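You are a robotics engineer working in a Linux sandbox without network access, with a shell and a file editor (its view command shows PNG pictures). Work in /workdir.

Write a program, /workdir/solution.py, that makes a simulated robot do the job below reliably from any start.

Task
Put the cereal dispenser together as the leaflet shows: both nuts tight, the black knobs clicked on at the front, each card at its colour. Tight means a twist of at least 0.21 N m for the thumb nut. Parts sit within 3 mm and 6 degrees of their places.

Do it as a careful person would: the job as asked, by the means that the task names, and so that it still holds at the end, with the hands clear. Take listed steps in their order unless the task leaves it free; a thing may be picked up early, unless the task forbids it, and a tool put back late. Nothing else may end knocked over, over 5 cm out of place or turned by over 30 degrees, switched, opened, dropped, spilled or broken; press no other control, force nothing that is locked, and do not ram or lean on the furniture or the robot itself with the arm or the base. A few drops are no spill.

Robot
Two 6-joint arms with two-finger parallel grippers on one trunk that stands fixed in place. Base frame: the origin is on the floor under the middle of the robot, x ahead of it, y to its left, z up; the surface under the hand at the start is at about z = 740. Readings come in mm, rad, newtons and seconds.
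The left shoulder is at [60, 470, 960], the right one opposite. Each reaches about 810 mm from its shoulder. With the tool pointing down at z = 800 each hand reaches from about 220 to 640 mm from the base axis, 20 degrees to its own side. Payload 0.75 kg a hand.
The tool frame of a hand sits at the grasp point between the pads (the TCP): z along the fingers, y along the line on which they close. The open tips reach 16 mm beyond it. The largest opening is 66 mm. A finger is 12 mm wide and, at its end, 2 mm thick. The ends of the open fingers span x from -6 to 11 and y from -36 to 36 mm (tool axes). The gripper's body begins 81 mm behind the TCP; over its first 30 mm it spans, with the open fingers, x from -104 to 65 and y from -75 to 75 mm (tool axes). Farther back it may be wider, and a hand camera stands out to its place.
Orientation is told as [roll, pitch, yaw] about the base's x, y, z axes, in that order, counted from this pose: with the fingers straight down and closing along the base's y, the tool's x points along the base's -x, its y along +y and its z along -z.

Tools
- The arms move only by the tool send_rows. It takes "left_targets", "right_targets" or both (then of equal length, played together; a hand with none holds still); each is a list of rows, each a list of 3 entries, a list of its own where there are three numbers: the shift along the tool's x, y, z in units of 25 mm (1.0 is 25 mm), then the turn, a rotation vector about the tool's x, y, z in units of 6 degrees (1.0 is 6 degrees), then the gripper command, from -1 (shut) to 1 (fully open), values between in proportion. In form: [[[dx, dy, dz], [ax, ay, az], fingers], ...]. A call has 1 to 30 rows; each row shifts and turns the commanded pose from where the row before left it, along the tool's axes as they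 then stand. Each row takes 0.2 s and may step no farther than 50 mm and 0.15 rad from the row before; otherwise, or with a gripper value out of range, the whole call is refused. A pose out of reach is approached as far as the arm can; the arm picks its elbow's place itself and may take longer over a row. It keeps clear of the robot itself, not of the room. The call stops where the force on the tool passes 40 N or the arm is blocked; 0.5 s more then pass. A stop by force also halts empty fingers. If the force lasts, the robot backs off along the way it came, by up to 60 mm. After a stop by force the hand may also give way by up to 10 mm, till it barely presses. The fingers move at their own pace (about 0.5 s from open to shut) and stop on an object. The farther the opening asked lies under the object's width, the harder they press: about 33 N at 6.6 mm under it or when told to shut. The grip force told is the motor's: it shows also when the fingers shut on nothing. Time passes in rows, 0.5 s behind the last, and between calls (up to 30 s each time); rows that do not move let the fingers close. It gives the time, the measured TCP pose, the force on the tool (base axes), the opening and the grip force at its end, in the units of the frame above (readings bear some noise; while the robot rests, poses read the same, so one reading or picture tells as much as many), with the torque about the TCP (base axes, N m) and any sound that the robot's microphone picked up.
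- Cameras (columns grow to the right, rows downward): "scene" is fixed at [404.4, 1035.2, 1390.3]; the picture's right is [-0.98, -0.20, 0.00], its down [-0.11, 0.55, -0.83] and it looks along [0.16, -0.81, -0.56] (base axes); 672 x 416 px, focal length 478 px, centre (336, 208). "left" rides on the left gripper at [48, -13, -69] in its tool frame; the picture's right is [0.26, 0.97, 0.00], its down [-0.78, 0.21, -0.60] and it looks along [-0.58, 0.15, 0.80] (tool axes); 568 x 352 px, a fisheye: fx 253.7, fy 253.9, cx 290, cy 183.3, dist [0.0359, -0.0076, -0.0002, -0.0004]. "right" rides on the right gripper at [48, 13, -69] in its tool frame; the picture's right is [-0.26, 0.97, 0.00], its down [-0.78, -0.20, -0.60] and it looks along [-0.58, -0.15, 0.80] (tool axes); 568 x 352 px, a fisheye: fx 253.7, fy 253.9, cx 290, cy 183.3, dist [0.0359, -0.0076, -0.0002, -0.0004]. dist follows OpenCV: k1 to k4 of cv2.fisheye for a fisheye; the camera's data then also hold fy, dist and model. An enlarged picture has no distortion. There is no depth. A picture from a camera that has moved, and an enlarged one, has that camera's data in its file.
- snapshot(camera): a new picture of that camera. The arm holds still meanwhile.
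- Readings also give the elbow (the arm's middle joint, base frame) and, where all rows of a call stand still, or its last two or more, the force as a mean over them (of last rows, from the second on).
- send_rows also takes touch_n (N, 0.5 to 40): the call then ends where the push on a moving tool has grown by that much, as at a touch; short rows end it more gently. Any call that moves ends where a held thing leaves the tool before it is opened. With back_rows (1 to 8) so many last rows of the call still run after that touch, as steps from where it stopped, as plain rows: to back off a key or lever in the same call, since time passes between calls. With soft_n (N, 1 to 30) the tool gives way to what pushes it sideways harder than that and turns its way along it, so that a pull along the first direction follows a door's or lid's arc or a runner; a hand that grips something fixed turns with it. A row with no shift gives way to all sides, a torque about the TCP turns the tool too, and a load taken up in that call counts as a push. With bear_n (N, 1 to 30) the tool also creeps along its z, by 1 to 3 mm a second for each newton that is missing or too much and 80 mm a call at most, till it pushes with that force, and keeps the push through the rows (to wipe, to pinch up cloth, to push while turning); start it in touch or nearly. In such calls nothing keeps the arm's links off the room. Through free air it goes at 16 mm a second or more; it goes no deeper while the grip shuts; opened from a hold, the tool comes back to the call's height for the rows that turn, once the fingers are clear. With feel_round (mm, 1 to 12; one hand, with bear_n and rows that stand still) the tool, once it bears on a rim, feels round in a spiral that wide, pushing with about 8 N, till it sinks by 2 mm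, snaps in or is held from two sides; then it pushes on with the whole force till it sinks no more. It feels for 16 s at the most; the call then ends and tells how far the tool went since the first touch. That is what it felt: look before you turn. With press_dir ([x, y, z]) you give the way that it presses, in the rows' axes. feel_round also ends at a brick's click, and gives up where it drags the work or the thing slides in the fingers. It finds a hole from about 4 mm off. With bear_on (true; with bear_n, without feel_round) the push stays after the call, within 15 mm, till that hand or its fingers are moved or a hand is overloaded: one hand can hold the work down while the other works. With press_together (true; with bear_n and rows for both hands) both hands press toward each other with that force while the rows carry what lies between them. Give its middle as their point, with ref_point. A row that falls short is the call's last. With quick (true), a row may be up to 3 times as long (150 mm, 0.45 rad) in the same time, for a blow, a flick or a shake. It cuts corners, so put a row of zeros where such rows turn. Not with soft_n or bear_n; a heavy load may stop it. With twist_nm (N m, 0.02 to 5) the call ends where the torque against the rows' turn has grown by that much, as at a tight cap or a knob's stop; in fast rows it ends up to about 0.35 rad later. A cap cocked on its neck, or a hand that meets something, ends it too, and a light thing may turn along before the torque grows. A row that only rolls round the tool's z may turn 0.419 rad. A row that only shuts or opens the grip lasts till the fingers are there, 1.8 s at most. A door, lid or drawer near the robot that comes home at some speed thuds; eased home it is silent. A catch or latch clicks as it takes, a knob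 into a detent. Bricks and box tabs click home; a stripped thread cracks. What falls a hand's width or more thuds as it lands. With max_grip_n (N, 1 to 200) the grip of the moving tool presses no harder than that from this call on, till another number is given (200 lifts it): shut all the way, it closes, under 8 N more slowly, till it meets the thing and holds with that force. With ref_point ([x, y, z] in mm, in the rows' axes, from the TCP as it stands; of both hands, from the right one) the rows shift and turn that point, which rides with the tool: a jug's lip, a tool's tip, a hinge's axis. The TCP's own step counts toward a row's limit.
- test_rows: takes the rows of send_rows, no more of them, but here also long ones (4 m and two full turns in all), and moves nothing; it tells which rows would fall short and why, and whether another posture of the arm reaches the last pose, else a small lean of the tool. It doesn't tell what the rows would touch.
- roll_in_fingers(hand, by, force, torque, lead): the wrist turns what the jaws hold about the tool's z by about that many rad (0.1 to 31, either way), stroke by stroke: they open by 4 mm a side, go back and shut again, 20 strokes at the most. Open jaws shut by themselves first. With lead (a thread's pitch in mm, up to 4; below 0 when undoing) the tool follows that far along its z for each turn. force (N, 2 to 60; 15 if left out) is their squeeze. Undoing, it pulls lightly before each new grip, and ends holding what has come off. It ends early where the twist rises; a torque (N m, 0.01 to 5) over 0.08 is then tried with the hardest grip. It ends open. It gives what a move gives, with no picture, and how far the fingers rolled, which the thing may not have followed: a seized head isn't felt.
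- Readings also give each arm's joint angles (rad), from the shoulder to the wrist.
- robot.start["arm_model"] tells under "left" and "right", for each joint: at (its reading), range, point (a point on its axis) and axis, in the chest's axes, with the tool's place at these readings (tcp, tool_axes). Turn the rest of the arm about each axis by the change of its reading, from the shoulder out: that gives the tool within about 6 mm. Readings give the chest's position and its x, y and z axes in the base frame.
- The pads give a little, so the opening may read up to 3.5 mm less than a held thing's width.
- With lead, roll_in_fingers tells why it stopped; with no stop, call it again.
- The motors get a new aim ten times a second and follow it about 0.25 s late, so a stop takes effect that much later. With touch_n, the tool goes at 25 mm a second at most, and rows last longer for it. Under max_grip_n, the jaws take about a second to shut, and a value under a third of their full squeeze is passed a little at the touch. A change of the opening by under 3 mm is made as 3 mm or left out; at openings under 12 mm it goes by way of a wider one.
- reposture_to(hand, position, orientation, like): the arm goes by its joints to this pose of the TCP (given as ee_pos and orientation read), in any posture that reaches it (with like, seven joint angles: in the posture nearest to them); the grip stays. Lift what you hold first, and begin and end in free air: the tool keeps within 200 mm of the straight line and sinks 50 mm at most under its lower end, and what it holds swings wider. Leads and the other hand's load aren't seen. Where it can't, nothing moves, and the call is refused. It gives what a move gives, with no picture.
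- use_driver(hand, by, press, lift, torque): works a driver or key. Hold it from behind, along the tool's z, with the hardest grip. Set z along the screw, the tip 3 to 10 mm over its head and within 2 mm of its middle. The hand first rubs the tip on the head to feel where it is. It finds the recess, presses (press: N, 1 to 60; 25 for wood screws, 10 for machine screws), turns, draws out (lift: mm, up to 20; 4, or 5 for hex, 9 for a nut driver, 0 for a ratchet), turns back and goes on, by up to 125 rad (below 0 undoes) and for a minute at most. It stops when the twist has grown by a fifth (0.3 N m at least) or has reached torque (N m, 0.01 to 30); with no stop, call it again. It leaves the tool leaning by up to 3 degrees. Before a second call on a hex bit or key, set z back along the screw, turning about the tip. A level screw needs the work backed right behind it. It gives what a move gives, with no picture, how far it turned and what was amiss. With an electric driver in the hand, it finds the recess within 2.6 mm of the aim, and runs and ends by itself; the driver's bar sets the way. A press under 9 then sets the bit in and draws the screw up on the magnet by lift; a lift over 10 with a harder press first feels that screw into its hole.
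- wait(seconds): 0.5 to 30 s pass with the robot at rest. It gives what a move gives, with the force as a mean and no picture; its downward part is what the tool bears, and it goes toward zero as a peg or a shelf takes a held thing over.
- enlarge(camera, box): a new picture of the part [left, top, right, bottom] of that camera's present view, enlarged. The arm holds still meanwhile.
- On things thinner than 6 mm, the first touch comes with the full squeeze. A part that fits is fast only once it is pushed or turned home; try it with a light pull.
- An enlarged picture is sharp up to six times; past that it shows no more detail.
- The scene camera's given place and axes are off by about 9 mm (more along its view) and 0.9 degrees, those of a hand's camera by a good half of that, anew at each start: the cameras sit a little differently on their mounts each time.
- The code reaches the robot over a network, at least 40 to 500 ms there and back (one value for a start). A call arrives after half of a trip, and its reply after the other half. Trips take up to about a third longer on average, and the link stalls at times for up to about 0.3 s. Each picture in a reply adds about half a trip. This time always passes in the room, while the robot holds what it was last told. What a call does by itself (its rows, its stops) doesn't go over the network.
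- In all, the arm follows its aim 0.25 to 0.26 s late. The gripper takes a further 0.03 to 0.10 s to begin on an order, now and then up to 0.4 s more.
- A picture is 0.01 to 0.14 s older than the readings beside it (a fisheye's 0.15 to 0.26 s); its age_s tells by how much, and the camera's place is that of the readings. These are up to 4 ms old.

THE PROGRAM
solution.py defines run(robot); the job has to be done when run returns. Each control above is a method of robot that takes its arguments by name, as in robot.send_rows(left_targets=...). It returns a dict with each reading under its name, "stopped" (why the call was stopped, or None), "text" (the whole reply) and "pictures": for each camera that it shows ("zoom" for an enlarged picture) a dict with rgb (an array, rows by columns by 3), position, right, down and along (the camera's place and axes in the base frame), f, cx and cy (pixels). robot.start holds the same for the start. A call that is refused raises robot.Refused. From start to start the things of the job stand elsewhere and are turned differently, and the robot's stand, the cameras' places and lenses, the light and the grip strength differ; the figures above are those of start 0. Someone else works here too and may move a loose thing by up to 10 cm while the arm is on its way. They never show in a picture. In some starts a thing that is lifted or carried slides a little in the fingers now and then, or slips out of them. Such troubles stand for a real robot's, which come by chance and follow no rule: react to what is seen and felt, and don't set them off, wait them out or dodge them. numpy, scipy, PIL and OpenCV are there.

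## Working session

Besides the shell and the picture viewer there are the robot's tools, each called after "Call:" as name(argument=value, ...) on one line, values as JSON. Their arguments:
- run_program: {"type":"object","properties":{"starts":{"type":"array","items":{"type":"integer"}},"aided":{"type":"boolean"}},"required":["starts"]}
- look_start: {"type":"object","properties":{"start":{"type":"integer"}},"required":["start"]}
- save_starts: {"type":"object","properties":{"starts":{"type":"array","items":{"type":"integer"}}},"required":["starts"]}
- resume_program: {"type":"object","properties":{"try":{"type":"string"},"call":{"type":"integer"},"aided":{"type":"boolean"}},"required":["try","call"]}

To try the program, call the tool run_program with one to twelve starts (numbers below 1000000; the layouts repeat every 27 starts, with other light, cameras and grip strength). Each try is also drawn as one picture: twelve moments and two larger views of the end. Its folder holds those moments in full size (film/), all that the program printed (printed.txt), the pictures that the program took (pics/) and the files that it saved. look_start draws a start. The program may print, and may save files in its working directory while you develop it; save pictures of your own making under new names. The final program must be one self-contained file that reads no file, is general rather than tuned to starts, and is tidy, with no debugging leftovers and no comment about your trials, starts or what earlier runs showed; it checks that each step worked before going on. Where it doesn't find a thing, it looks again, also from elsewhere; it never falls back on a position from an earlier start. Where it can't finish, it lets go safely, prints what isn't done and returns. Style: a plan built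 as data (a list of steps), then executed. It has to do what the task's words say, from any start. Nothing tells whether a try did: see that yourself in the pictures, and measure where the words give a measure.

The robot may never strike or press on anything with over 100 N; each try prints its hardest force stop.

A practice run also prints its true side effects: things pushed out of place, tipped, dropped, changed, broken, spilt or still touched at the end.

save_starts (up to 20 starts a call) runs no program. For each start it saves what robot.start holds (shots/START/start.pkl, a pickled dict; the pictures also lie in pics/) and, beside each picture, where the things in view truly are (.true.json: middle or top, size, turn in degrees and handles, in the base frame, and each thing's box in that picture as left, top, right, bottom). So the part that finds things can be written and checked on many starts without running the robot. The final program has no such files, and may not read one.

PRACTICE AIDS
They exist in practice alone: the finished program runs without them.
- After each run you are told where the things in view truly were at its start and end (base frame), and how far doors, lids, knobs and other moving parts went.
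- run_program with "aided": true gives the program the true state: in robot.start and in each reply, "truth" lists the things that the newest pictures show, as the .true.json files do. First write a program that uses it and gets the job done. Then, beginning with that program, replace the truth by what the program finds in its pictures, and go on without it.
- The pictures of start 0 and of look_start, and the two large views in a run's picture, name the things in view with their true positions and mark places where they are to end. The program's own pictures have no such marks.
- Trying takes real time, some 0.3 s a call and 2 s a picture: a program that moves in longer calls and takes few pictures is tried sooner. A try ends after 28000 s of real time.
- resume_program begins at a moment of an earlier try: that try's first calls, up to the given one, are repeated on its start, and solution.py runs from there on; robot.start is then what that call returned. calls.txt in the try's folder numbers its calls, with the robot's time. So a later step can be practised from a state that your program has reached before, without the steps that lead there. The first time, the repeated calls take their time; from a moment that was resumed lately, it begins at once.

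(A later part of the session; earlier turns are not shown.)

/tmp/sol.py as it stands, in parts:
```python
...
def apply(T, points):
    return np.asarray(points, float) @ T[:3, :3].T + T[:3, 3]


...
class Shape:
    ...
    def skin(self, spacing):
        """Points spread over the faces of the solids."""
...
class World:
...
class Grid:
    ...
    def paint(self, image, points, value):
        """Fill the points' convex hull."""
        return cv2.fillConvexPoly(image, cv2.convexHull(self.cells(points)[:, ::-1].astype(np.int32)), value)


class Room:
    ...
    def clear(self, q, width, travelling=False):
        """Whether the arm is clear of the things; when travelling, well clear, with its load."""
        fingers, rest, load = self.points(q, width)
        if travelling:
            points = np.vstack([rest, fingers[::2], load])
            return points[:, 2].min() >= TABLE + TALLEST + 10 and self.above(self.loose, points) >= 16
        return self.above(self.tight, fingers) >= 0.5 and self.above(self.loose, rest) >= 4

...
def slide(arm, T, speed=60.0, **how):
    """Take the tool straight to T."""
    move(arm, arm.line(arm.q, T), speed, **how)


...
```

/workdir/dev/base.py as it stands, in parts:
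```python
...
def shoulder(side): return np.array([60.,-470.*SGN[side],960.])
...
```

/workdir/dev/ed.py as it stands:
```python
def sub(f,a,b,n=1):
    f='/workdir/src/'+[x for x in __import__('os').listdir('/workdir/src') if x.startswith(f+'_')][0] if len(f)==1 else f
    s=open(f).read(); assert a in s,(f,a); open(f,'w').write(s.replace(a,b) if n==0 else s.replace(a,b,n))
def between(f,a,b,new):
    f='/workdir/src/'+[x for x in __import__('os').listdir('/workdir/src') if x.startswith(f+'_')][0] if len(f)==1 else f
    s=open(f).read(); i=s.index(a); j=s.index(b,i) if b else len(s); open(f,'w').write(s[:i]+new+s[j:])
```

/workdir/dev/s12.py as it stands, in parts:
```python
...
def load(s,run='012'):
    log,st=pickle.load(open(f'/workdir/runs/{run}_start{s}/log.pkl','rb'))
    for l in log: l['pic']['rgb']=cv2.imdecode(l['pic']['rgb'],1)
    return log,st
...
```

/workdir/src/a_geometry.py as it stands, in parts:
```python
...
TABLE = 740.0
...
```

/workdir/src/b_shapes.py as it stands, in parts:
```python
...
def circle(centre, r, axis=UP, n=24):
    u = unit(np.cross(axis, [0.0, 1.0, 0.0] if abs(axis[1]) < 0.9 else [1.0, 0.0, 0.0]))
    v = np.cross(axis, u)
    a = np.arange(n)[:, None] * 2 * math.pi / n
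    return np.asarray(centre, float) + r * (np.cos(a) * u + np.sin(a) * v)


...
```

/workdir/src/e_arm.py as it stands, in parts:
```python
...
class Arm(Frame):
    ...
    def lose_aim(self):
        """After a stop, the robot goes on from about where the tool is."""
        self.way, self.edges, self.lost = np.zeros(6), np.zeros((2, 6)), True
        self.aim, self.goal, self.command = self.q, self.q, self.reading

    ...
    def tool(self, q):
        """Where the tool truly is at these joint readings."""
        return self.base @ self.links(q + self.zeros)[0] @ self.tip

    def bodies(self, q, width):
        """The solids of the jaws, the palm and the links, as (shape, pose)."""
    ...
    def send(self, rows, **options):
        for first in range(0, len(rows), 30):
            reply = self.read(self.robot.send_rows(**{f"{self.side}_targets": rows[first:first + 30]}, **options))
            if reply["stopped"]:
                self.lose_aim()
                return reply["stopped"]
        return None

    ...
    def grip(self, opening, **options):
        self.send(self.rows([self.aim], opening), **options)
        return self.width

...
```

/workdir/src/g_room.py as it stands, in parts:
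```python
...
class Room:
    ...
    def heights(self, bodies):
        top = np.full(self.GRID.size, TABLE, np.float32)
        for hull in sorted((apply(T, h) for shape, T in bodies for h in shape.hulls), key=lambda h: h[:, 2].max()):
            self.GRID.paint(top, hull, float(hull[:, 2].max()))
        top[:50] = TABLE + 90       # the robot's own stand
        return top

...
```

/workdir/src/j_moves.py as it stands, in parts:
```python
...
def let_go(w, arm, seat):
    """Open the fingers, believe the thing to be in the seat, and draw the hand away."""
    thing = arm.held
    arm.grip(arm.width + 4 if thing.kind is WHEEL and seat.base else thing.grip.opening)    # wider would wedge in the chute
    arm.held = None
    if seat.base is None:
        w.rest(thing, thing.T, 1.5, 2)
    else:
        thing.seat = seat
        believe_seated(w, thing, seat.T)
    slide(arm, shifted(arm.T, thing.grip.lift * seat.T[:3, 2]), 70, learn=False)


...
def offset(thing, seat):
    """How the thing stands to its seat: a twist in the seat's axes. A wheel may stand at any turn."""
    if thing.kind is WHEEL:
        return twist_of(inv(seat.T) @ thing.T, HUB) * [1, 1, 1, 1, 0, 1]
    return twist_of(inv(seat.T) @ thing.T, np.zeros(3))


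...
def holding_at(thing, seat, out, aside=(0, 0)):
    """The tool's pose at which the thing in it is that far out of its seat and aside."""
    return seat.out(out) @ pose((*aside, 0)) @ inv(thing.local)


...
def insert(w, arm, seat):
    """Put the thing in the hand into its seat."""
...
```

```bash
cd /workdir; python3 - <<'E'
import sys; sys.path.insert(0,'dev')
from harness import *
import re
np.set_printoptions(linewidth=250,suppress=True)
out=pickle.load(open('runs/032_start21/t.pkl','rb'))
from collections import Counter as C
print(C(re.sub(r'[\d.]+','#',t)[:260] for q,n,t in out).most_common(6))
class R: start=pickle.load(open('shots/21/start.pkl','rb'))
a=Arm(R,'right')
res=[]
for q,n,t in out:
    jaws,palm,_,_,fore=a.bodies(q,66)
    P=np.vstack([apply(T,s.skin(10)) for s,T in (jaws,palm)])
    d=norm(P[:,:2]-a.shoulder[:2],axis=1)
    low=P[:,2]<1030
    T=a.tool(q)
    res.append((d[low].min() if low.any() else 999,'meet' in t,q.round(2),T[:3,3].round(),P[:,0].min().round()))
res.sort(key=lambda r:r[0])
print(''.join('X' if r[1] else '.' for r in res))
for r in res:
    if r[1] and r[0]>45: print(r)
print([round(r[0]) for r in res if not r[1]][:30])
E
```

```text
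[('every row is in reach', 129), ("right hand would fall short: row #, #, # (row #: the arm would meet the robot's body; short by # mm and # rad; no clear posture reaches the last pose from here)", 19), ("right hand would fall short: row #, #, #, #, # (row #: the arm would meet the robot's body; short by # mm and # rad; no clear posture reaches the last pose from here)", 16), ("right hand would fall short: row #, #, #, # (row #: the arm would meet the robot's body; short by # mm and # rad; no clear posture reaches the last pose from here)", 13), ("right hand would fall short: row #, # (row #: the arm would meet the robot's body; short by # mm and # rad; no clear posture reaches the last pose from here)", 13), ("right hand would fall short: row #, #, #, #, #, #, #, #, # (row #: the arm would meet the robot's body; short by # mm and # rad; no clear posture reaches the last pose from here)", 10)]
XXXXXXXXXXXXXXXXXXXXXXXXXXXXXXXXXXXXXXXXXXXXXXXXXXXXXXXXXX.XX.XXXXXXXXXXXXXX.XXXXXXXXXX.XX..XXXXXX.XXXXX.XX..XX...X.X.X.XX.X..X...XXXX.XXXX.X....XXX..X..X..X.X....X.........X.....................X....X......X..............................X..X..................
(np.float64(45.06619312360085), True, array([ 0.43, -0.52,  2.8 , -0.75,  1.25, -0.51]), array([ 193., -552.,  909.]), np.float64(103.0))
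(np.float64(45.306778374359766), True, array([-1.03,  0.1 ,  2.81,  0.21,  0.57, -1.99]), array([ 128., -538.,  773.]), np.float64(62.0))
(np.float64(45.49339148794994), True, array([-0.5 , -0.59,  2.9 , -0.52,  0.68, -0.65]), array([ 157., -593.,  854.]), np.float64(81.0))
(np.float64(46.144005314786114), True, array([-1.41,  0.04,  2.78,  0.59,  1.12, -1.92]), array([ 167., -506.,  844.]), np.float64(42.0))
(np.float64(46.24935370685751), True, array([ 1.64, -0.55,  2.84, -0.67,  1.03,  2.38]), array([ 158., -355.,  879.]), np.float64(3.0))
(np.float64(47.21560301630924), True, array([ 1.21, -0.45,  2.64, -0.21,  1.41, -0.18]), array([ 128., -406.,  907.]), np.float64(43.0))
(np.float64(50.713605767625594), True, array([-1.63,  0.49,  2.49, -0.08,  1.06, -1.09]), array([  42., -554.,  777.]), np.float64(-17.0))
(np.float64(52.416909175833965), True, array([-0.03, -0.57,  2.56, -0.02,  1.5 ,  0.92]), array([ 153., -476.,  934.]), np.float64(108.0))
(np.float64(52.732972477843106), True, array([ 0.27,  0.37,  2.75, -0.82,  0.99,  2.34]), array([ 148., -572.,  805.]), np.float64(105.0))
(np.float64(53.84960725375585), True, array([-1.17, -0.16,  2.62, -0.01,  1.45, -0.02]), array([  83., -526.,  889.]), np.float64(27.0))
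(np.float64(54.065671083079025), True, array([ 1.12, -0.16,  2.86,  0.49,  0.58, -2.16]), array([  66., -338.,  802.]), np.float64(-15.0))
(np.float64(54.172323195629666), True, array([ 1.5 , -0.21,  2.58, -0.4 ,  1.67, -0.7 ]), array([ 142., -415.,  937.]), np.float64(17.0))
(np.float64(55.07124673981117), True, array([-0.75,  0.3 ,  2.51, -0.31,  1.54,  2.16]), array([  67., -560.,  878.]), np.float64(51.0))
(np.float64(56.56377981582284), True, array([ 1.25, -0.25,  2.63,  0.19,  1.31, -1.83]), array([  53., -374.,  881.]), np.float64(-19.0))
(np.float64(56.94200209364735), True, array([-0.65, -0.19,  2.75, -0.37,  1.04,  0.79]), array([  91., -572.,  842.]), np.float64(53.0))
(np.float64(57.08301872488462), True, array([ 1.39, -0.59,  2.94, -0.7 ,  0.62,  1.2 ]), array([ 161., -337.,  855.]), np.float64(26.0))
(np.float64(59.01994823316684), True, array([ 0.1 , -0.35,  2.81, -0.66,  1.11,  0.19]), array([ 161., -570.,  872.]), np.float64(103.0))
(np.float64(61.051877293240054), True, array([ 0.91, -0.24,  2.86, -1.  ,  1.18, -1.03]), array([ 237., -496.,  891.]), np.float64(83.0))
(np.float64(61.83357456921877), True, array([ 0.88, -0.01,  2.74,  0.42,  0.59,  2.22]), array([ 122., -325.,  793.]), np.float64(65.0))
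(np.float64(62.711021277026234), True, array([-0.69,  0.2 ,  2.75,  0.85,  1.37, -0.58]), array([ 197., -393.,  884.]), np.float64(122.0))
(np.float64(62.91567352274019), True, array([1.31, 0.37, 2.66, 0.41, 0.93, 1.57]), array([  15., -390.,  785.]), np.float64(-13.0))
(np.float64(64.0454072594008), True, array([ 0.82, -0.02,  2.83,  0.13,  0.47,  0.74]), array([ 134., -373.,  779.]), np.float64(78.0))
(np.float64(64.40434328124564), True, array([ 1.51, -0.46,  2.86, -0.88,  0.83, -0.37]), array([ 183., -334.,  871.]), np.float64(15.0))
(np.float64(64.74719176602137), True, array([ 0.08, -0.5 ,  2.94,  0.14,  0.31,  1.42]), array([ 239., -447.,  839.]), np.float64(119.0))
(np.float64(65.63992856487526), True, array([-1.42,  0.12,  2.77, -0.26,  0.6 , -0.47]), array([  49., -580.,  773.]), np.float64(-6.0))
(np.float64(65.64033604091306), True, array([-0.86, -0.28,  2.57, -0.27,  1.62,  0.77]), array([  63., -556.,  928.]), np.float64(26.0))
(np.float64(67.41912630757606), True, array([ 1.25, -0.03,  2.78, -0.46,  0.6 ,  1.81]), array([ 150., -360.,  793.]), np.float64(62.0))
(np.float64(67.83200767443459), True, array([-1.56,  0.21,  2.7 , -0.94,  1.31, -2.52]), array([ -95., -563.,  873.]), np.float64(-130.0))
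(np.float64(68.8644624961141), True, array([-1.68, -0.15,  2.58,  0.07,  1.25, -1.8 ]), array([  60., -577.,  867.]), np.float64(-23.0))
(np.float64(69.192592585801), True, array([ 1.54,  0.48,  2.69,  0.82,  0.8 , -1.17]), array([ -42., -387.,  762.]), np.float64(-77.0))
(np.float64(70.42708468770404), True, array([ 1.16, -0.06,  2.84, -0.67,  0.5 , -1.38]), array([ 170., -368.,  792.]), np.float64(31.0))
(np.float64(72.24316900086286), True, array([-1.11,  0.31,  2.74,  0.88,  1.18, -1.43]), array([ 216., -465.,  843.]), np.float64(91.0))
(np.float64(73.21977887322596), True, array([ 1.39, -0.16,  2.83,  0.79,  0.62, -2.43]), array([   6., -311.,  815.]), np.float64(-57.0))
(np.float64(74.27288801091274), True, array([-0.47,  0.03,  2.64, -0.29,  1.19,  0.91]), array([ 105., -553.,  844.]), np.float64(69.0))
(np.float64(77.10907407200737), True, array([-1.09, -0.23,  2.82, -0.75,  0.82,  0.77]), array([  30., -628.,  838.]), np.float64(-9.0))
(np.float64(77.5203763764026), True, array([-1.08,  0.26,  2.48,  0.13,  1.2 , -1.56]), array([ 134., -556.,  820.]), np.float64(79.0))
(np.float64(82.86725637758995), True, array([ 0.43,  0.01,  2.55,  0.47,  1.61, -0.54]), array([  89., -358.,  918.]), np.float64(63.0))
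(np.float64(83.72891425884319), True, array([-1.14,  0.28,  2.71,  0.9 ,  0.81, -0.37]), array([ 211., -527.,  785.]), np.float64(95.0))
(np.float64(88.86872018724308), True, array([ 0.63,  0.05,  2.73, -0.09,  0.45, -1.06]), array([ 196., -381.,  777.]), np.float64(119.0))
(np.float64(90.39670403259638), True, array([ 1.45, -0.14,  2.55,  0.22,  1.23,  0.83]), array([  34., -341.,  870.]), np.float64(-19.0))
(np.float64(92.95107285396851), True, array([ 0.26,  0.27,  2.52, -0.51,  1.32, -0.13]), array([ 182., -535.,  845.]), np.float64(144.0))
(np.float64(93.95151260780925), True, array([ 0.2 , -0.17,  2.71,  0.18,  0.78, -1.02]), array([ 200., -416.,  824.]), np.float64(135.0))
(np.float64(95.23752646690198), True, array([ 1.05,  0.02,  2.49, -0.17,  1.45,  0.66]), array([ 140., -399.,  882.]), np.float64(83.0))
(np.float64(99.10992966599544), True, array([ 0.09,  0.34,  2.42, -0.05,  1.12,  1.4 ]), array([ 196., -466.,  796.]), np.float64(159.0))
(np.float64(99.35867765791559), True, array([-0.45,  0.33,  2.63, -0.83,  0.93, -1.09]), array([ 120., -631.,  793.]), np.float64(83.0))
(np.float64(99.55262595359319), True, array([ 1.6 , -0.31,  2.73,  0.52,  0.51,  1.93]), array([   6., -255.,  852.]), np.float64(-44.0))
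(np.float64(100.54009995618436), True, array([-0.73,  0.28,  2.42, -0.24,  1.22,  2.15]), array([ 128., -590.,  821.]), np.float64(102.0))
(np.float64(102.50069116750822), True, array([1.03, 0.42, 2.47, 0.08, 0.92, 2.24]), array([ 116., -354.,  763.]), np.float64(70.0))
(np.float64(102.88510730350238), True, array([-0.32,  0.36,  2.58,  0.77,  1.11, -0.39]), array([ 205., -388.,  813.]), np.float64(162.0))
(np.float64(104.90992556263197), True, array([-1.02,  0.44,  2.54, -0.79,  1.18,  2.22]), array([   8., -637.,  814.]), np.float64(-14.0))
(np.float64(105.01247325399753), True, array([ 1.38, -0.14,  2.8 ,  1.  ,  0.41,  1.08]), array([  33., -259.,  817.]), np.float64(-10.0))
(np.float64(105.31501086399473), True, array([-0.75,  0.2 ,  2.67,  0.8 ,  0.93, -0.49]), array([ 228., -469.,  807.]), np.float64(139.0))
(np.float64(110.73933933058588), True, array([-0.54,  0.31,  2.6 ,  0.9 ,  0.74,  1.33]), array([ 262., -469.,  773.]), np.float64(147.0))
(np.float64(113.9141401557335), True, array([ 0.74,  0.11,  2.7 , -0.85,  0.64,  0.39]), array([ 245., -424.,  791.]), np.float64(142.0))
(np.float64(114.64589703010539), True, array([ 0.59,  0.03,  2.71,  0.79,  0.54, -1.82]), array([ 176., -305.,  797.]), np.float64(113.0))
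(np.float64(115.61588025424328), True, array([-1.3 , -0.19,  2.63,  0.3 ,  0.77, -1.31]), array([ 151., -638.,  841.]), np.float64(63.0))
(np.float64(118.55911167035173), True, array([0.83, 0.34, 2.39, 0.41, 1.45, 2.51]), array([  82., -329.,  853.]), np.float64(49.0))
(np.float64(122.120551259614), True, array([-0.58,  0.33,  2.49,  0.18,  0.79, -2.03]), array([ 207., -535.,  763.]), np.float64(154.0))
(np.float64(124.59737389432581), True, array([0.7 , 0.16, 2.58, 0.67, 0.75, 0.64]), array([ 143., -290.,  793.]), np.float64(113.0))
(np.float64(131.7511189199622), True, array([-1.38,  0.15,  2.62,  0.64,  0.55, -1.66]), array([ 159., -651.,  779.]), np.float64(56.0))
(np.float64(136.9494321076653), True, array([ 1.69,  0.19,  2.52,  0.84,  1.3 , -0.87]), array([ -99., -342.,  867.]), np.float64(-131.0))
(np.float64(154.5958164779216), True, array([ 1.28, -0.05,  2.55, -0.49,  0.73,  0.32]), array([ 182., -277.,  832.]), np.float64(71.0))
(np.float64(157.00468566573207), True, array([ 1.14,  0.24,  2.46, -0.95,  1.22, -0.46]), array([ 278., -363.,  858.]), np.float64(119.0))
(np.float64(167.82344976891437), True, array([1.38, 0.17, 2.43, 0.93, 0.78, 1.69]), array([  -1., -190.,  822.]), np.float64(-39.0))
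(np.float64(206.9279108248241), True, array([ 1.22,  0.19,  2.4 , -0.78,  0.54, -0.47]), array([ 231., -211.,  806.]), np.float64(88.0))
(np.float64(210.36818892106928), True, array([ 1.2 ,  0.38,  2.35, -0.98,  0.71, -0.52]), array([ 264., -248.,  774.]), np.float64(105.0))
[38, 40, 53, 62, 63, 63, 68, 73, 75, 77, 80, 81, 83, 83, 86, 90, 93, 94, 94, 97, 98, 98, 102, 105, 106, 108, 110, 110, 115, 115]
```

```bash
cd /workdir; python3 - <<'E'
import sys; sys.path.insert(0,'dev')
from harness import *
import re
np.set_printoptions(linewidth=250,suppress=True)
out=pickle.load(open('runs/032_start21/t.pkl','rb'))
class R: start=pickle.load(open('shots/21/start.pkl','rb'))
a=Arm(R,'right')
res=[]
for q,n,t in out:
    jaws,palm,_,_,fore=a.bodies(q,66)
    P=np.vstack([apply(T,s.skin(10)) for s,T in (jaws,palm)])
    d=norm(P[:,:2]-a.shoulder[:2],axis=1)
    low=P[:,2]<1030
    T=a.tool(q)
    rows=[int(x) for x in re.findall(r'\d+',t.split('(')[0])]
    last=bool(rows) and rows[-1]>=n
    Pl=P[P[:,0]<170]
    res.append((round(d[low].min() if low.any() else 999),last,'meet' in t,q.round(2),T[:3,3].round(),P[:,0].min().round(), Pl[:,2].min().round() if len(Pl) else 0,t[28:].split('(')[1][:110] if rows else ''))
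res.sort(key=lambda r:r[0])
print(''.join('X' if r[1] else 'o' if r[2] else '.' for r in res))
for r in res:
    if r[2] and r[0]>88: print(*r)
print()
for r in res:
    if not r[2] and r[0]<125: print(*r)
E
```

```text
XXXXXXXXXXXXXXXXXXXXXXXXXXXXXXXXXXXXXXXXXXXXXXXXXXXXXXXXXX.XX.XXXXXXXXXXXXX.XXXXXXXXXX.X.X.XXXXXXXX.XXXXX.X..XX....XX.XX.X..X.X...XXXX.XXXX.X....XXX..X.X...X..X.....X.......X.....................X....X......X..............................X..X..................
89 True True [ 0.63  0.05  2.73 -0.09  0.45 -1.06] [ 196. -381.  777.] 119.0 763.0 row 20: the arm would meet the robot's body; short by 14.0 mm and 0.087 rad; no clear posture reaches the last
90 True True [ 1.45 -0.14  2.55  0.22  1.23  0.83] [  34. -341.  870.] -19.0 846.0 row 11: the arm would meet the robot's body; short by 30.0 mm and 0.07 rad; no clear posture reaches the last 
93 True True [ 0.26  0.27  2.52 -0.51  1.32 -0.13] [ 182. -535.  845.] 144.0 833.0 row 10: the arm would meet the robot's body; short by 10.0 mm and 0.052 rad; no clear posture reaches the last
94 True True [ 0.2  -0.17  2.71  0.18  0.78 -1.02] [ 200. -416.  824.] 135.0 815.0 row 11: the arm would meet the robot's body; short by 17.0 mm and 0.07 rad; no clear posture reaches the last 
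95 True True [ 1.05  0.02  2.49 -0.17  1.45  0.66] [ 140. -399.  882.] 83.0 851.0 row 11: the arm would meet the robot's body; short by 16.0 mm and 0.087 rad; no clear posture reaches the last
99 True True [-0.45  0.33  2.63 -0.83  0.93 -1.09] [ 120. -631.  793.] 83.0 761.0 row 12: the arm would meet the robot's body; short by 7.0 mm and 0.035 rad; no clear posture reaches the last 
99 True True [ 0.09  0.34  2.42 -0.05  1.12  1.4 ] [ 196. -466.  796.] 159.0 806.0 row 11: the arm would meet the robot's body; short by 20.0 mm and 0.105 rad; no clear posture reaches the last
100 True True [ 1.6  -0.31  2.73  0.52  0.51  1.93] [   6. -255.  852.] -44.0 835.0 row 13: the arm would meet the robot's body; short by 5.0 mm and 0.017 rad; no clear posture reaches the last 
101 True True [-0.73  0.28  2.42 -0.24  1.22  2.15] [ 128. -590.  821.] 102.0 787.0 row 21: the arm would meet the robot's body; short by 13.0 mm and 0.105 rad; no clear posture reaches the last
103 True True [1.03 0.42 2.47 0.08 0.92 2.24] [ 116. -354.  763.] 70.0 730.0 row 9: the arm would meet the robot's body; short by 18.0 mm and 0.07 rad; no clear posture reaches the last p
103 True True [-0.32  0.36  2.58  0.77  1.11 -0.39] [ 205. -388.  813.] 162.0 806.0 row 11: the arm would meet the robot's body; short by 11.0 mm and 0.07 rad; no clear posture reaches the last 
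105 True True [-1.02  0.44  2.54 -0.79  1.18  2.22] [   8. -637.  814.] -14.0 780.0 row 24: the arm would meet the robot's body; short by 16.0 mm and 0.07 rad; no clear posture reaches the last 
105 True True [-0.75  0.2   2.67  0.8   0.93 -0.49] [ 228. -469.  807.] 139.0 817.0 row 11: the arm would meet the robot's body; short by 15.0 mm and 0.105 rad; no clear posture reaches the last
105 True True [ 1.38 -0.14  2.8   1.    0.41  1.08] [  33. -259.  817.] -10.0 799.0 row 13: the arm would meet the robot's body; short by 6.0 mm and 0.017 rad; no clear posture reaches the last 
111 True True [-0.54  0.31  2.6   0.9   0.74  1.33] [ 262. -469.  773.] 147.0 803.0 row 21: the arm would meet the robot's body; short by 4.0 mm and 0.052 rad; no clear posture reaches the last 
114 True True [ 0.74  0.11  2.7  -0.85  0.64  0.39] [ 245. -424.  791.] 142.0 820.0 row 11: the arm would meet the robot's body; short by 7.0 mm and 0.035 rad; no clear posture reaches the last 
115 True True [ 0.59  0.03  2.71  0.79  0.54 -1.82] [ 176. -305.  797.] 113.0 785.0 row 16: the arm would meet the robot's body; short by 26.0 mm and 0.105 rad; no clear posture reaches the last
116 True True [-1.3  -0.19  2.63  0.3   0.77 -1.31] [ 151. -638.  841.] 63.0 819.0 row 11: the arm would meet the robot's body; short by 16.0 mm and 0.017 rad; no clear posture reaches the last
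119 True True [0.83 0.34 2.39 0.41 1.45 2.51] [  82. -329.  853.] 49.0 819.0 row 19: the arm would meet the robot's body; short by 15.0 mm and 0.122 rad; no clear posture reaches the last
122 True True [-0.58  0.33  2.49  0.18  0.79 -2.03] [ 207. -535.  763.] 154.0 760.0 row 11: the arm would meet the robot's body; short by 21.0 mm and 0.087 rad; no clear posture reaches the last
125 True True [0.7  0.16 2.58 0.67 0.75 0.64] [ 143. -290.  793.] 113.0 776.0 row 9: the arm would meet the robot's body; short by 14.0 mm and 0.035 rad; no clear posture reaches the last 
132 True True [-1.38  0.15  2.62  0.64  0.55 -1.66] [ 159. -651.  779.] 56.0 754.0 row 11: the arm would meet the robot's body; short by 35.0 mm and 0.052 rad; no clear posture reaches the last
137 True True [ 1.69  0.19  2.52  0.84  1.3  -0.87] [ -99. -342.  867.] -131.0 830.0 row 21: the arm would meet the robot's body; short by 37.0 mm and 0.105 rad; no clear posture reaches the last
155 True True [ 1.28 -0.05  2.55 -0.49  0.73  0.32] [ 182. -277.  832.] 71.0 806.0 row 10: the arm would meet the robot's body; short by 4.0 mm and 0.017 rad; no clear posture reaches the last 
157 True True [ 1.14  0.24  2.46 -0.95  1.22 -0.46] [ 278. -363.  858.] 119.0 827.0 row 22: the arm would meet the robot's body; short by 7.0 mm and 0.087 rad; no clear posture reaches the last 
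168 True True [1.38 0.17 2.43 0.93 0.78 1.69] [  -1. -190.  822.] -39.0 793.0 row 18: the arm would meet the robot's body; short by 10.0 mm and 0.035 rad; no clear posture reaches the last
207 True True [ 1.22  0.19  2.4  -0.78  0.54 -0.47] [ 231. -211.  806.] 88.0 814.0 row 22: the arm would meet the robot's body; short by 20.0 mm and 0.105 rad; no clear posture reaches the last
210 True True [ 1.2   0.38  2.35 -0.98  0.71 -0.52] [ 264. -248.  774.] 105.0 785.0 row 21: the arm would meet the robot's body; short by 20.0 mm and 0.14 rad; no clear posture reaches the last 

38 False False [-1.29 -0.52  2.65 -0.67  1.43 -2.48] [ -30. -600.  945.] -67.0 909.0 
40 False False [ 0.14 -0.52  2.53  0.13  1.67  1.47] [ 130. -435.  953.] 91.0 922.0 
53 False False [ 1.38 -0.59  2.69 -0.81  1.52  2.39] [ 216. -419.  966.] 36.0 954.0 
62 False False [-0.4  -0.33  2.49 -0.16  1.65 -0.21] [ 127. -533.  941.] 106.0 927.0 
63 False False [ 0.74 -0.16  2.62 -0.6   1.6  -1.56] [ 186. -508.  934.] 92.0 917.0 
63 False False [ 0.17 -0.41  2.55 -0.42  1.65  0.75] [ 148. -537.  953.] 123.0 918.0 
68 False False [-0.11 -0.2   2.64 -0.94  1.63 -1.5 ] [ 137. -641.  970.] 104.0 919.0 
73 False False [-1.32 -0.56  2.64 -0.5   1.19 -1.06] [   7. -625.  921.] -23.0 904.0 
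75 False False [ 0.98 -0.52  2.51 -0.24  1.56  0.76] [ 156. -413.  951.] 85.0 921.0 
77 False False [ 0.86 -0.12  2.68 -0.75  1.32 -1.14] [ 222. -483.  894.] 102.0 865.0 
80 False False [ 0.36  0.2   2.65  0.87  1.44 -2.59] [  89. -297.  893.] 55.0 852.0 
81 False False [ 0.77 -0.31  2.62  0.57  1.28  1.7 ] [  75. -312.  904.] 37.0 873.0 
83 False False [-0.1  -0.24  2.78  0.69  0.75 -1.79] [ 222. -399.  839.] 137.0 870.0 
83 False False [ 0.15  0.12  2.54 -0.62  1.28 -2.59] [ 199. -561.  861.] 143.0 937.0 
86 False False [-0.47 -0.14  2.65 -0.77  0.87 -2.6 ] [ 174. -647.  855.] 97.0 858.0 
90 False False [ 1.6  -0.52  2.81 -0.05  0.48 -0.7 ] [  59. -268.  867.] -33.0 841.0 
93 False False [-0.89 -0.47  2.81 -0.54  0.54  0.37] [ 141. -655.  863.] 68.0 837.0 
94 False False [-1.24 -0.26  2.77  0.8   0.78 -1.36] [ 209. -592.  851.] 62.0 850.0 
94 False False [-1.21 -0.58  2.58  0.52  1.16 -0.91] [ 203. -592.  942.] 65.0 936.0 
97 False False [-1.24 -0.48  2.64  0.14  1.03  0.59] [ 133. -610.  888.] 40.0 870.0 
98 False False [-0.19 -0.44  2.56  0.14  1.04 -2.07] [ 239. -481.  902.] 156.0 977.0 
98 False False [ 0.54 -0.34  2.65 -0.76  1.31  0.9 ] [ 233. -520.  922.] 155.0 940.0 
102 False False [-1.44 -0.57  2.44 -0.73  1.41 -1.81] [ -50. -647. 1007.] -79.0 982.0 
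105 False False [ 0.31 -0.37  2.7  -0.97  0.46 -1.76] [ 332. -458.  897.] 159.0 942.0 
106 False False [-0.21  0.25  2.63 -0.63  0.71  0.39] [ 190. -576.  773.] 152.0 839.0 
108 False False [-1.18 -0.35  2.59  0.7   1.21 -1.17] [ 230. -566.  920.] 85.0 921.0 
110 False False [-1.22 -0.39  2.31  0.38  1.69 -2.12] [ 176. -575.  992.] 79.0 981.0 
110 False False [ 1.53 -0.58  2.71 -0.96  0.83 -0.97] [ 189. -265.  942.] 13.0 928.0 
115 False False [ 0.48 -0.22  2.66 -0.96  1.09  1.86] [ 275. -521.  899.] 174.0 0 
115 False False [-0.01 -0.12  2.69  0.7   0.71 -1.21] [ 245. -389.  831.] 174.0 0 
117 False False [ 0.75  0.23  2.55 -0.88  1.27  2.4 ] [ 263. -482.  860.] 165.0 923.0 
119 False False [ 0.37 -0.51  2.71  0.68  0.7   0.11] [ 227. -317.  903.] 143.0 953.0 
119 False False [-0.87 -0.35  2.71 -0.76  0.6   2.16] [ 145. -691.  875.] 62.0 848.0 
121 False False [ 0.88 -0.52  2.55 -0.35  1.1   0.8 ] [ 221. -370.  927.] 120.0 955.0 
124 False False [ 0.25 -0.48  2.47  0.58  0.83  2.23] [ 293. -326.  964.] 175.0 0 
```

```bash
cd /workdir; grep -n "def circle" -A6 src/a_geometry.py src/b_shapes.py; python3 - <<'E'
import sys; sys.path.insert(0,'dev')
from ed import *
sub('g','''        top[:50] = TABLE + 90       # the robot's own stand
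        return top''','''        top[:50] = TABLE + 100      # the robot's own stand, and the arm's foot on it
        return self.GRID.paint(top, circle(self.arm.shoulder, 90), TABLE + 170)''')
sub('e','''            if reply["stopped"]:
                self.lose_aim()
                return reply["stopped"]
''','''            stopped = reply["stopped"] or ("out of reach" in reply["text"] and "a row fell short")
            if stopped:
                self.lose_aim()
                return stopped
''')
sub('j','''    arm.grip(arm.width + 4 if thing.kind is WHEEL and seat.base else thing.grip.opening)    # wider would wedge in the chute
''','''    narrow = thing.kind is WHEEL and seat.base      # deep in the chute or wide open, the fingers would wedge
    if narrow:
        slide(arm, holding_at(thing, seat, 5, offset(thing, seat)[:2] / 2), 25, learn=False)
    arm.grip(arm.width + 4 if narrow else thing.grip.opening)
''')
E
python3 - <<'E'
import sys; sys.path.insert(0,'/workdir/dev')
from harness import *
np.set_printoptions(linewidth=250,suppress=True)
out=pickle.load(open('/workdir/runs/032_start21/t.pkl','rb'))
class R: start=pickle.load(open('/workdir/shots/21/start.pkl','rb'))
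w=World(R); a=w.right; room=Room(w,a)
from collections import Counter as C
print(C((('meet' in t),bool(room.clear(q,66)),bool(room.clear(q,66,True))) for q,n,t in out))
for q,n,t in out:
    if 'meet' in t and room.clear(q,66): print(q.round(2),a.tool(q)[:3,3].round(),t[-110:-50])
E
grep -h "out of reach" runs/03[01]*/log.txt | head
```

```text
src/b_shapes.py:10:def circle(centre, r, axis=UP, n=24):
src/b_shapes.py-11-    u = unit(np.cross(axis, [0.0, 1.0, 0.0] if abs(axis[1]) < 0.9 else [1.0, 0.0, 0.0]))
src/b_shapes.py-12-    v = np.cross(axis, u)
src/b_shapes.py-13-    a = np.arange(n)[:, None] * 2 * math.pi / n
src/b_shapes.py-14-    return np.asarray(centre, float) + r * (np.cos(a) * u + np.sin(a) * v)
src/b_shapes.py-15-
src/b_shapes.py-16-
Counter({(True, False, False): 124, (False, True, True): 74, (False, True, False): 36, (False, False, False): 19, (True, True, False): 5, (True, True, True): 2})
[-0.66 -0.35  2.72 -0.47  1.51 -1.19] [  38. -568.  914.] would meet the robot's body; short by 28.0 mm and 0.122 rad;
[-1.19 -0.5   2.78  0.72  1.55  0.05] [ 198. -461.  940.] eaches the last pose from here; it does with the tool turned
[ 1.5  -0.21  2.58 -0.4   1.67 -0.7 ] [ 142. -415.  937.] ches the last pose from here; it does with the tool turned b
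[-0.32  0.36  2.58  0.77  1.11 -0.39] [ 205. -388.  813.] aches the last pose from here; it does with the tool turned 
[ 0.09  0.34  2.42 -0.05  1.12  1.4 ] [ 196. -466.  796.] would meet the robot's body; short by 20.0 mm and 0.105 rad;
[ 1.22  0.19  2.4  -0.78  0.54 -0.47] [ 231. -211.  806.] aches the last pose from here; it does with the tool turned 
[-0.03 -0.57  2.56 -0.02  1.5   0.92] [ 153. -476.  934.] aches the last pose from here; it does with the tool turned 
[416 654s 644w] TROUBLE left card in its slot a pose is out of reach
[418 657s 646w] TROUBLE left card in its slot a pose is out of reach
[420 659s 648w] TROUBLE left card in its slot a pose is out of reach
[422 661s 650w] TROUBLE left card in its slot a pose is out of reach
```

```bash
cd /workdir; ls runs/031_start13 | grep -v "^case\|^v[0-9]\|^state"; ls runs/031_start13/film | tr '\n' ' '; cat runs/031_start13/printed.txt | cut -c1-200; cat dev/tr; W=150 dev/lg 031 'TROUBLE|last look|pressed|placed knob|CALL.*stopped' | grep -v "start2[01]" | head -80
```

```text
calls.txt
film
film.png
log.txt
moves.pkl
pics
printed.txt
solution.py
00_0s.png 01_54s.png 02_116s.png 03_191s.png 04_298s.png 05_418s.png 06_641s.png 07_840s.png 08_1036s.png 09_1280s.png 10_1496s.png 11_1780s.png A thumb nut is tight with 0.32 N m.
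A thumb nut is tight with 0.32 N m.
first chute in the bridge: the chute has been moved
#!/bin/bash
sed -E "s/\('cereal |\('paddle |\('wheel /(/g; s/\.0([],])/\1/g; s/', / /g"
== 031_start13
[723 1132s] TROUBLE first chute in the bridge the chute has been moved
[923 1435s] pressed 6 None
[934 1444s] placed knob [0.15 0.34 -0.19 -0.5 0.66 -0.24] 0.55
[983 1524s] pressed 5 None
[994 1533s] placed knob [-0.09 -0.06 0.27 1.33 -0.35 0.29] 0.55
[1138 1746s] STEP 21 last look, with the hands clear
[1146 1772s] last look [0.69 0.66 0.68] [-0.5 0.8 0.4 -0. -0. -0. ] [-1.2 0.6 1. -0.4 -0.4 -0.2] [-0.1 -0.5 1.2 -0.1 -0.6 -0.1]
== 031_start17
[814 1176s] pressed 5 None
[826 1186s] placed knob [0.37 0.15 0.65 -0.72 0.3 -1.84] 0.52
[872 1258s] pressed 5 None
[884 1268s] placed knob [-0.36 0.24 -0.06 0.01 0.02 0.42] 0.51
[1023 1448s] STEP 21 last look, with the hands clear
[1031 1474s] last look [0.57 0.67 0.65] [-0.1 -0.4 0.6 -0.5 -0.1 -0.1] [-1.9 1.7 0.9 -1.3 -0.5 0.3] [0.4 -2.6 0.9 1. 0.5 0. ]
== 031_start18
[297 493s] CALL send_rows stopped in row 6 (right hand): the force on the tool passed its limit at 48 N (the readings are from after the stop); the co
[297 493s] TROUBLE left card in its slot the right arm stopped: stopped in row 6 (right hand): the force on the tool passed its limit at 48 N (the rea
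[994 1374s] pressed 5 None
[1005 1383s] placed knob [-0.86 -0.01 0.08 -0.16 0.38 -0.85] 0.48
[1053 1454s] pressed 5 None
[1065 1464s] placed knob [-0.8 0.31 0.43 0.12 0.49 0.52] 0.56
[1261 1710s] STEP 21 last look, with the hands clear
[1269 1736s] last look [0.59 0.63 0.72] [-0.6 -0.2 0.3 0.3 -0. -0.1] [1.8 -0.2 1.7 -0.5 0.9 -0.1] [0.1 -0.6 1.6 -0.2 0.9 -0.1]
[935 1322s] TROUBLE first knob clicked on the knob has been moved
[939 1330s] CALL send_rows stopped in row 6 (left hand): the force on the tool passed its limit at 42 N (the readings are from after the stop); the co
[939 1330s] TROUBLE first knob clicked on the left arm stopped: stopped in row 6 (left hand): the force on the tool passed its limit at 42 N (the read
[944 1338s] CALL send_rows stopped in row 9 (left hand): the force on the tool passed its limit at 46 N (the readings are from after the stop); the co
[944 1338s] TROUBLE first knob clicked on the left arm stopped: stopped in row 9 (left hand): the force on the tool passed its limit at 46 N (the read
[949 1347s] CALL send_rows stopped in row 9 (left hand): the force on the tool passed its limit at 44 N (the readings are from after the stop); the co
[949 1347s] TROUBLE first knob clicked on the left arm stopped: stopped in row 9 (left hand): the force on the tool passed its limit at 44 N (the read
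[954 1355s] CALL send_rows stopped in row 10 (left hand): the force on the tool passed its limit at 43 N (the readings are from after the stop); the c
[954 1355s] TROUBLE first knob clicked on the left arm stopped: stopped in row 10 (left hand): the force on the tool passed its limit at 43 N (the rea
[959 1364s] CALL send_rows stopped in row 10 (left hand): the force on the tool passed its limit at 43 N (the readings are from after the stop); the c
[959 1364s] TROUBLE first knob clicked on the left arm stopped: stopped in row 10 (left hand): the force on the tool passed its limit at 43 N (the rea
[335 533s] TROUBLE left card in its slot the fingers missed the card
[350 555s] TROUBLE left card in its slot the fingers missed the card
[410 650s] CALL send_rows stopped in row 2 (right hand): the force on the tool passed its limit at 47 N (the readings are from after the stop); the co
[416 654s] TROUBLE left card in its slot a pose is out of reach
[418 657s] TROUBLE left card in its slot a pose is out of reach
[420 659s] TROUBLE left card in its slot a pose is out of reach
[422 661s] TROUBLE left card in its slot a pose is out of reach
== 031_start23
[73 162s] CALL send_rows stopped in row 6 (left hand): the held thing left the tool; the commanded pose is now the measured one | left joints allow a 
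[73 162s] TROUBLE stand within reach the left arm stopped: stopped in row 6 (left hand): the held thing left the tool; the commanded pose is now the m
[1008 1651s] CALL send_rows stopped in row 2 (right hand): the force on the tool passed its limit at 40 N (the readings are from after the stop); the 
[1008 1651s] pressed 11 stopped in row 2 (right hand): the force on the tool passed its limit at 40 N (the readings are from after the stop); the comm
[1018 1664s] CALL send_rows stopped in row 2 (right hand): the force on the tool passed its limit at 40 N (the readings are from after the stop); the 
[1018 1664s] pressed 8 stopped in row 2 (right hand): the force on the tool passed its limit at 40 N (the readings are from after the stop); the comma
[1029 1678s] pressed 9 None
[1040 1690s] placed knob [0.67 1.02 1.65 -0.21 1.76 -1.66] 0.6
[1087 1774s] pressed 4 None
[1099 1786s] placed knob [0.56 -0.04 0.72 1.12 0.44 -0.12] 0.53
[1234 1999s] STEP 21 last look, with the hands clear
[1242 2026s] last look [0.56 0.67 0.6 ] [-0.6 -0.4 0. -0.1 0. 0. ] [0.4 1. 0.3 -0.9 -0.3 0.4] [-2.7 -0.1 1.7 -0.5 -1.4 -0. ]
```

```bash
cd /workdir; cat dev/fake.py; grep -n "^8 " /tmp/f0.txt /tmp/f1.txt | cut -c1-250; head -c 700 shots/8/pics/000_scene.true.json
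```

```text
from lib import *
import lib,lay,random
NAMES={'cereal stand':STAND,'crumb pan':PAN,'bridge board':BRIDGE,'cereal chute':CHUTE,'paddle wheel':WHEEL,'cereal hopper':HOPPER,'hopper lid':LID,'thumb nut':NUT,'wheel knob':KNOB}
class R: pass
STAT={}; SEED=int(os.environ.get('SEED',0))
def follow(self,path,speed=220.,opening=None,learn=True,**k):
    STAT['t']=STAT.get('t',0)+.2*len(self.paced(np.array([self.q,*path]),speed))+.7; self.q=np.array(path[-1]); self.aim=self.goal=self.q
    if opening is not None and not self.held: self.width=self.opening=opening
def grip(self,o,**k):
    self.opening=o; self.width=o or 20; return self.width
lib.Arm.follow=follow; lib.Arm.grip=grip
lib.holding=lambda a,g:True
lib.observe=lambda w,things,*a,**k:([1]*len(things),[])
lib.right_way_round=lambda v,k,T,o:T
lib.steady=lambda *a:None
def _in(w,arm,seat,cameras): slide(arm,holding_at(arm.held,seat,0))
lib.peck=lib.slip_on=_in
def _press(w,pushes):
    for a in pushes: a.snaps+=1
    return True
lib.press_together=_press
def _nut(w,arm,nut): slide(arm,round_nut(nut,yaw_of(arm.T@pose(R=DOWN))))
lib.take_hold=_nut
lib.stroke=lambda *a:1.
lib.print=lambda *a:None
lib.World.put0=lib.World.put
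def world(s,seed=0):
    rng=np.random.default_rng(seed+s); r=R(); r.Refused=KeyError; r.start=pickle.load(open(f'/workdir/shots/{s}/start.pkl','rb')); w=World(r)
    for a in w.arms:
        a.nudge(rng.normal(size=24)*ARM_DOUBT*.6); a.q=a.solve(parked(a))
    cards=[]
    for t in lay.layout(s):
        c=t['centre']; T=on_table(c[0],c[1],t['yaw']*DEG)
        if t['name']=='name card':
            if all(norm(T[:2,3]-P[:2,3])>20 for P in cards): cards.append(T)
            continue
        k=NAMES[t['name']]
        if all(norm(T[:2,3]-x.T[:2,3])>15 for x in w.of(k)): w.rest(Thing(k),T,1,1)
    T=cards[0].copy(); T[:3,3]=(cards[0][:3,3]+cards[-1][:3,3])/2; w.rest(Thing(FULL_RACK),T,1,1)
    for k in KIT:
        while len(w.of(k))<k.count:
            T=on_table(rng.uniform(380,560),rng.uniform(-380,-150),rng.uniform(0,6))
            if all(gap(k.footprint(T),x.footprint)>15 for x in w.things): w.rest(Thing(k),T,1,1)
    x=w.of(PAN)[0].T[0,3]+370; y=w.of(BRIDGE)[0].T[1,3]+340
    while True:
        T=on_table(x,y,-math.pi/2)
        if all(gap(LEAFLET.footprint(T),t.footprint)>10 for t in w.things): break
        x+=5
    w.rest(Thing(LEAFLET),T,1,1)
    w.table=surely_table(w); unpack_rack(w)
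    return w
def draw(w,label=''):
    im=np.full((280,480,3),255,np.uint8); P=lambda p:np.array([240-p[:,1]*.36,280-(p[:,0]-180)*.36]).T.astype(np.int32)
    for t in w.things: cv2.polylines(im,[P(t.footprint)],True,{STAND:(0,0,0),WHEEL:(255,0,0),CHUTE:(0,160,0),HOPPER:(0,128,255)}.get(t.kind,(160,100,0)),1)
    cv2.polylines(im,[P(w.table)],True,(200,200,200))
    cv2.putText(im,label,(5,20),0,.5,(0,0,0)); return im
if __name__=='__main__':
    lines=[]; verbose=len(sys.argv)==2
    def nt(*a,level=1):
        if a[0] in('ways','aside','drags','drag','free up'): lines.append(a); verbose and print('  ',*a)
    lib.note=nt; ims=[]
    for s in (map(int,sys.argv[1:]) if sys.argv[1:] else range(27)):
        w=world(s,100*SEED); lines.clear(); t0=time.time(); STAT.clear(); res='ok'
        try:
            bring_stand(w); ims.append(draw(w,str(s)))
            w.cards=dict(zip((-1,1),w.of(CARD)[::1 if SEED%2 else -1]))
            for step in PLAN[2:]:
                if step.action is not match_cards: res=step.name; step.action(w,*step.details)
            res='ok'
        except Trouble as e:
            res+=': '+str(e)
            if verbose: raise
        ways=[a for a in lines if a[0]=='ways']
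        print(s,res,'| drags',sum(a[0]=='drag' for a in lines),'aside',[a[1]+('' if a[2] else '!') for a in lines if a[0]=='aside'],'free',[a[1] for a in lines if a[0]=='free up'],'| staged',[a[1] for a in ways if a[4] and (not a[3] or a[3][0]>=a[4][0]+.5)],'max',max([a[3][0] for a in ways if a[3]],default=0),round(time.time()-t0),'s cpu',round(STAT.get('t',0)),'s',flush=True)
    if ims: tile(ims,'/tmp/a.png',4)
/tmp/f0.txt:9:8 ok: no grip on the lid serves its place | drags 0 aside ['bridge', 'lid'] free [] | staged [] max 0 21 s cpu 39 s
/tmp/f0.txt:36:8 ok: no grip on the lid serves its place | drags 0 aside ['bridge', 'lid'] free [] | staged [] max 0 22 s cpu 39 s
/tmp/f0.txt:63:8 ok | drags 2 aside ['bridge', 'wheel', 'bridge', 'wheel', 'hopper', 'pan'] free [] | staged ['wheel'] max 1.5 10 s cpu 572 s
/tmp/f1.txt:9:8 ok: no grip on the lid serves its place | drags 0 aside ['bridge', 'lid'] free [] | staged [] max 0 21 s cpu 41 s
/tmp/f1.txt:36:8 ok | drags 2 aside ['bridge', 'wheel', 'bridge', 'wheel', 'hopper', 'pan'] free [] | staged [] max 4.9 9 s cpu 563 s
/tmp/f1.txt:63:8 ok | drags 2 aside ['bridge', 'wheel', 'bridge', 'wheel', 'hopper', 'pan'] free [] | staged ['wheel'] max 1.7 11 s cpu 579 s
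{"time_s": 0.0, "things": [{"name": "cereal stand", "centre": [573.0, -50.0, 806.0], "size": [286.0, 130.0, 133.0], "yaw": -86.0, "tilt": 0, "foot_top_z": [740.0, 873.0], "box": [314, 144, 409, 228]}, {"name": "crumb pan", "centre": [312.0, -59.0, 749.0], "size": [200.0, 56.0, 18.0], "yaw": -83.0, "tilt": 0, "foot_top_z": [740.0, 758.0], "box": [385, 227, 441, 281]}, {"name": "bridge board", "centre": [418.0, -104.0, 746.0], "size": [282.0, 59.0, 12.0], "yaw": -96.0, "tilt": 0, "foot_top_z": [740.0, 752.0], "box": [364, 192, 446, 234]}, {"name": "cereal chute", "centre": [338.0, 222.0, 782.0], "size": [58.0, 58.0, 84.0], "yaw": 165.0, "tilt": 0, "foot_top_z": [740.0, 824.0], "box": [314, 281
```

```bash
cd /workdir; SEED=0 python3 dev/fake.py 8 2>&1 | grep -v "^  File\|^    " | sed -E 's/np\.float64//g; s/array//g' | cut -c1-260; cat dev/fv.py; SEED=0 python3 dev/fv.py 8
```

```text
   drags (-1, ([510., -66., -52.]), ['bridge', 'wheel']) (1, ([434., -92., -93.]), ['pan', 'bridge', 'wheel']) (-1, ([430.,   0., -90.]), ['pan', 'bridge', 'wheel'])
   aside bridge ((8.2), 'left', 40, ([480., 340.]), ['lid'], True)
   aside lid ((3.0), 'right', 0, ([ 348., -392.]), [], False)
   ways lid 169 None None
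   ways lid 160 None None
   ways lid 160 None None
   ways lid 160 None None
Traceback (most recent call last):
lib.Trouble: no grip on the lid serves its place
from fake import *
import fake
def draw2(w,label=''):
    im=np.full((330,560,3),255,np.uint8); k=.4; P=lambda p:np.array([280-p[:,1]*k,330-(p[:,0]-120)*k]).T.astype(np.int32)
    for a in w.arms:
        for r in (250,600): cv2.circle(im,tuple(P(a.shoulder[None])[0]),int(r*k),(220,220,255))
    for t in w.things:
        cv2.polylines(im,[P(t.footprint)],True,{STAND:(0,0,0),WHEEL:(255,0,0),CHUTE:(0,160,0),HOPPER:(0,128,255),KNOB:(255,0,255),LID:(100,100,100)}.get(t.kind,(160,100,0)),1)
        if t.kind is STAND: cv2.polylines(im,[P(apply(t.T,[(0,0,0),(0,-65,0)]))],False,(0,0,0),2)
    cv2.polylines(im,[P(w.table)],True,(200,200,200)); cv2.polylines(im,[P(STAND.footprint(on_table(*HOME)))],True,(255,200,200))
    cv2.putText(im,label,(5,20),0,.5,(0,0,0)); return im
if __name__=='__main__':
    lib.note=lambda *a,**k:None; ims=[]
    for s in map(int,sys.argv[1:]):
        w=world(s,100*SEED); ims.append(draw2(w,str(s))); res='ok'
        try:
            bring_stand(w); w.cards=dict(zip((-1,1),w.of(CARD)[::1 if SEED%2 else -1]))
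            for step in PLAN[2:]:
                if step.action is not match_cards: step.action(w,*step.details)
        except Trouble as e: res=str(e)
        ims.append(draw2(w,res))
    tile(ims,'/tmp/a.png',4 if len(ims)>6 else 2,scale=.85 if len(ims)>6 else 1)
```

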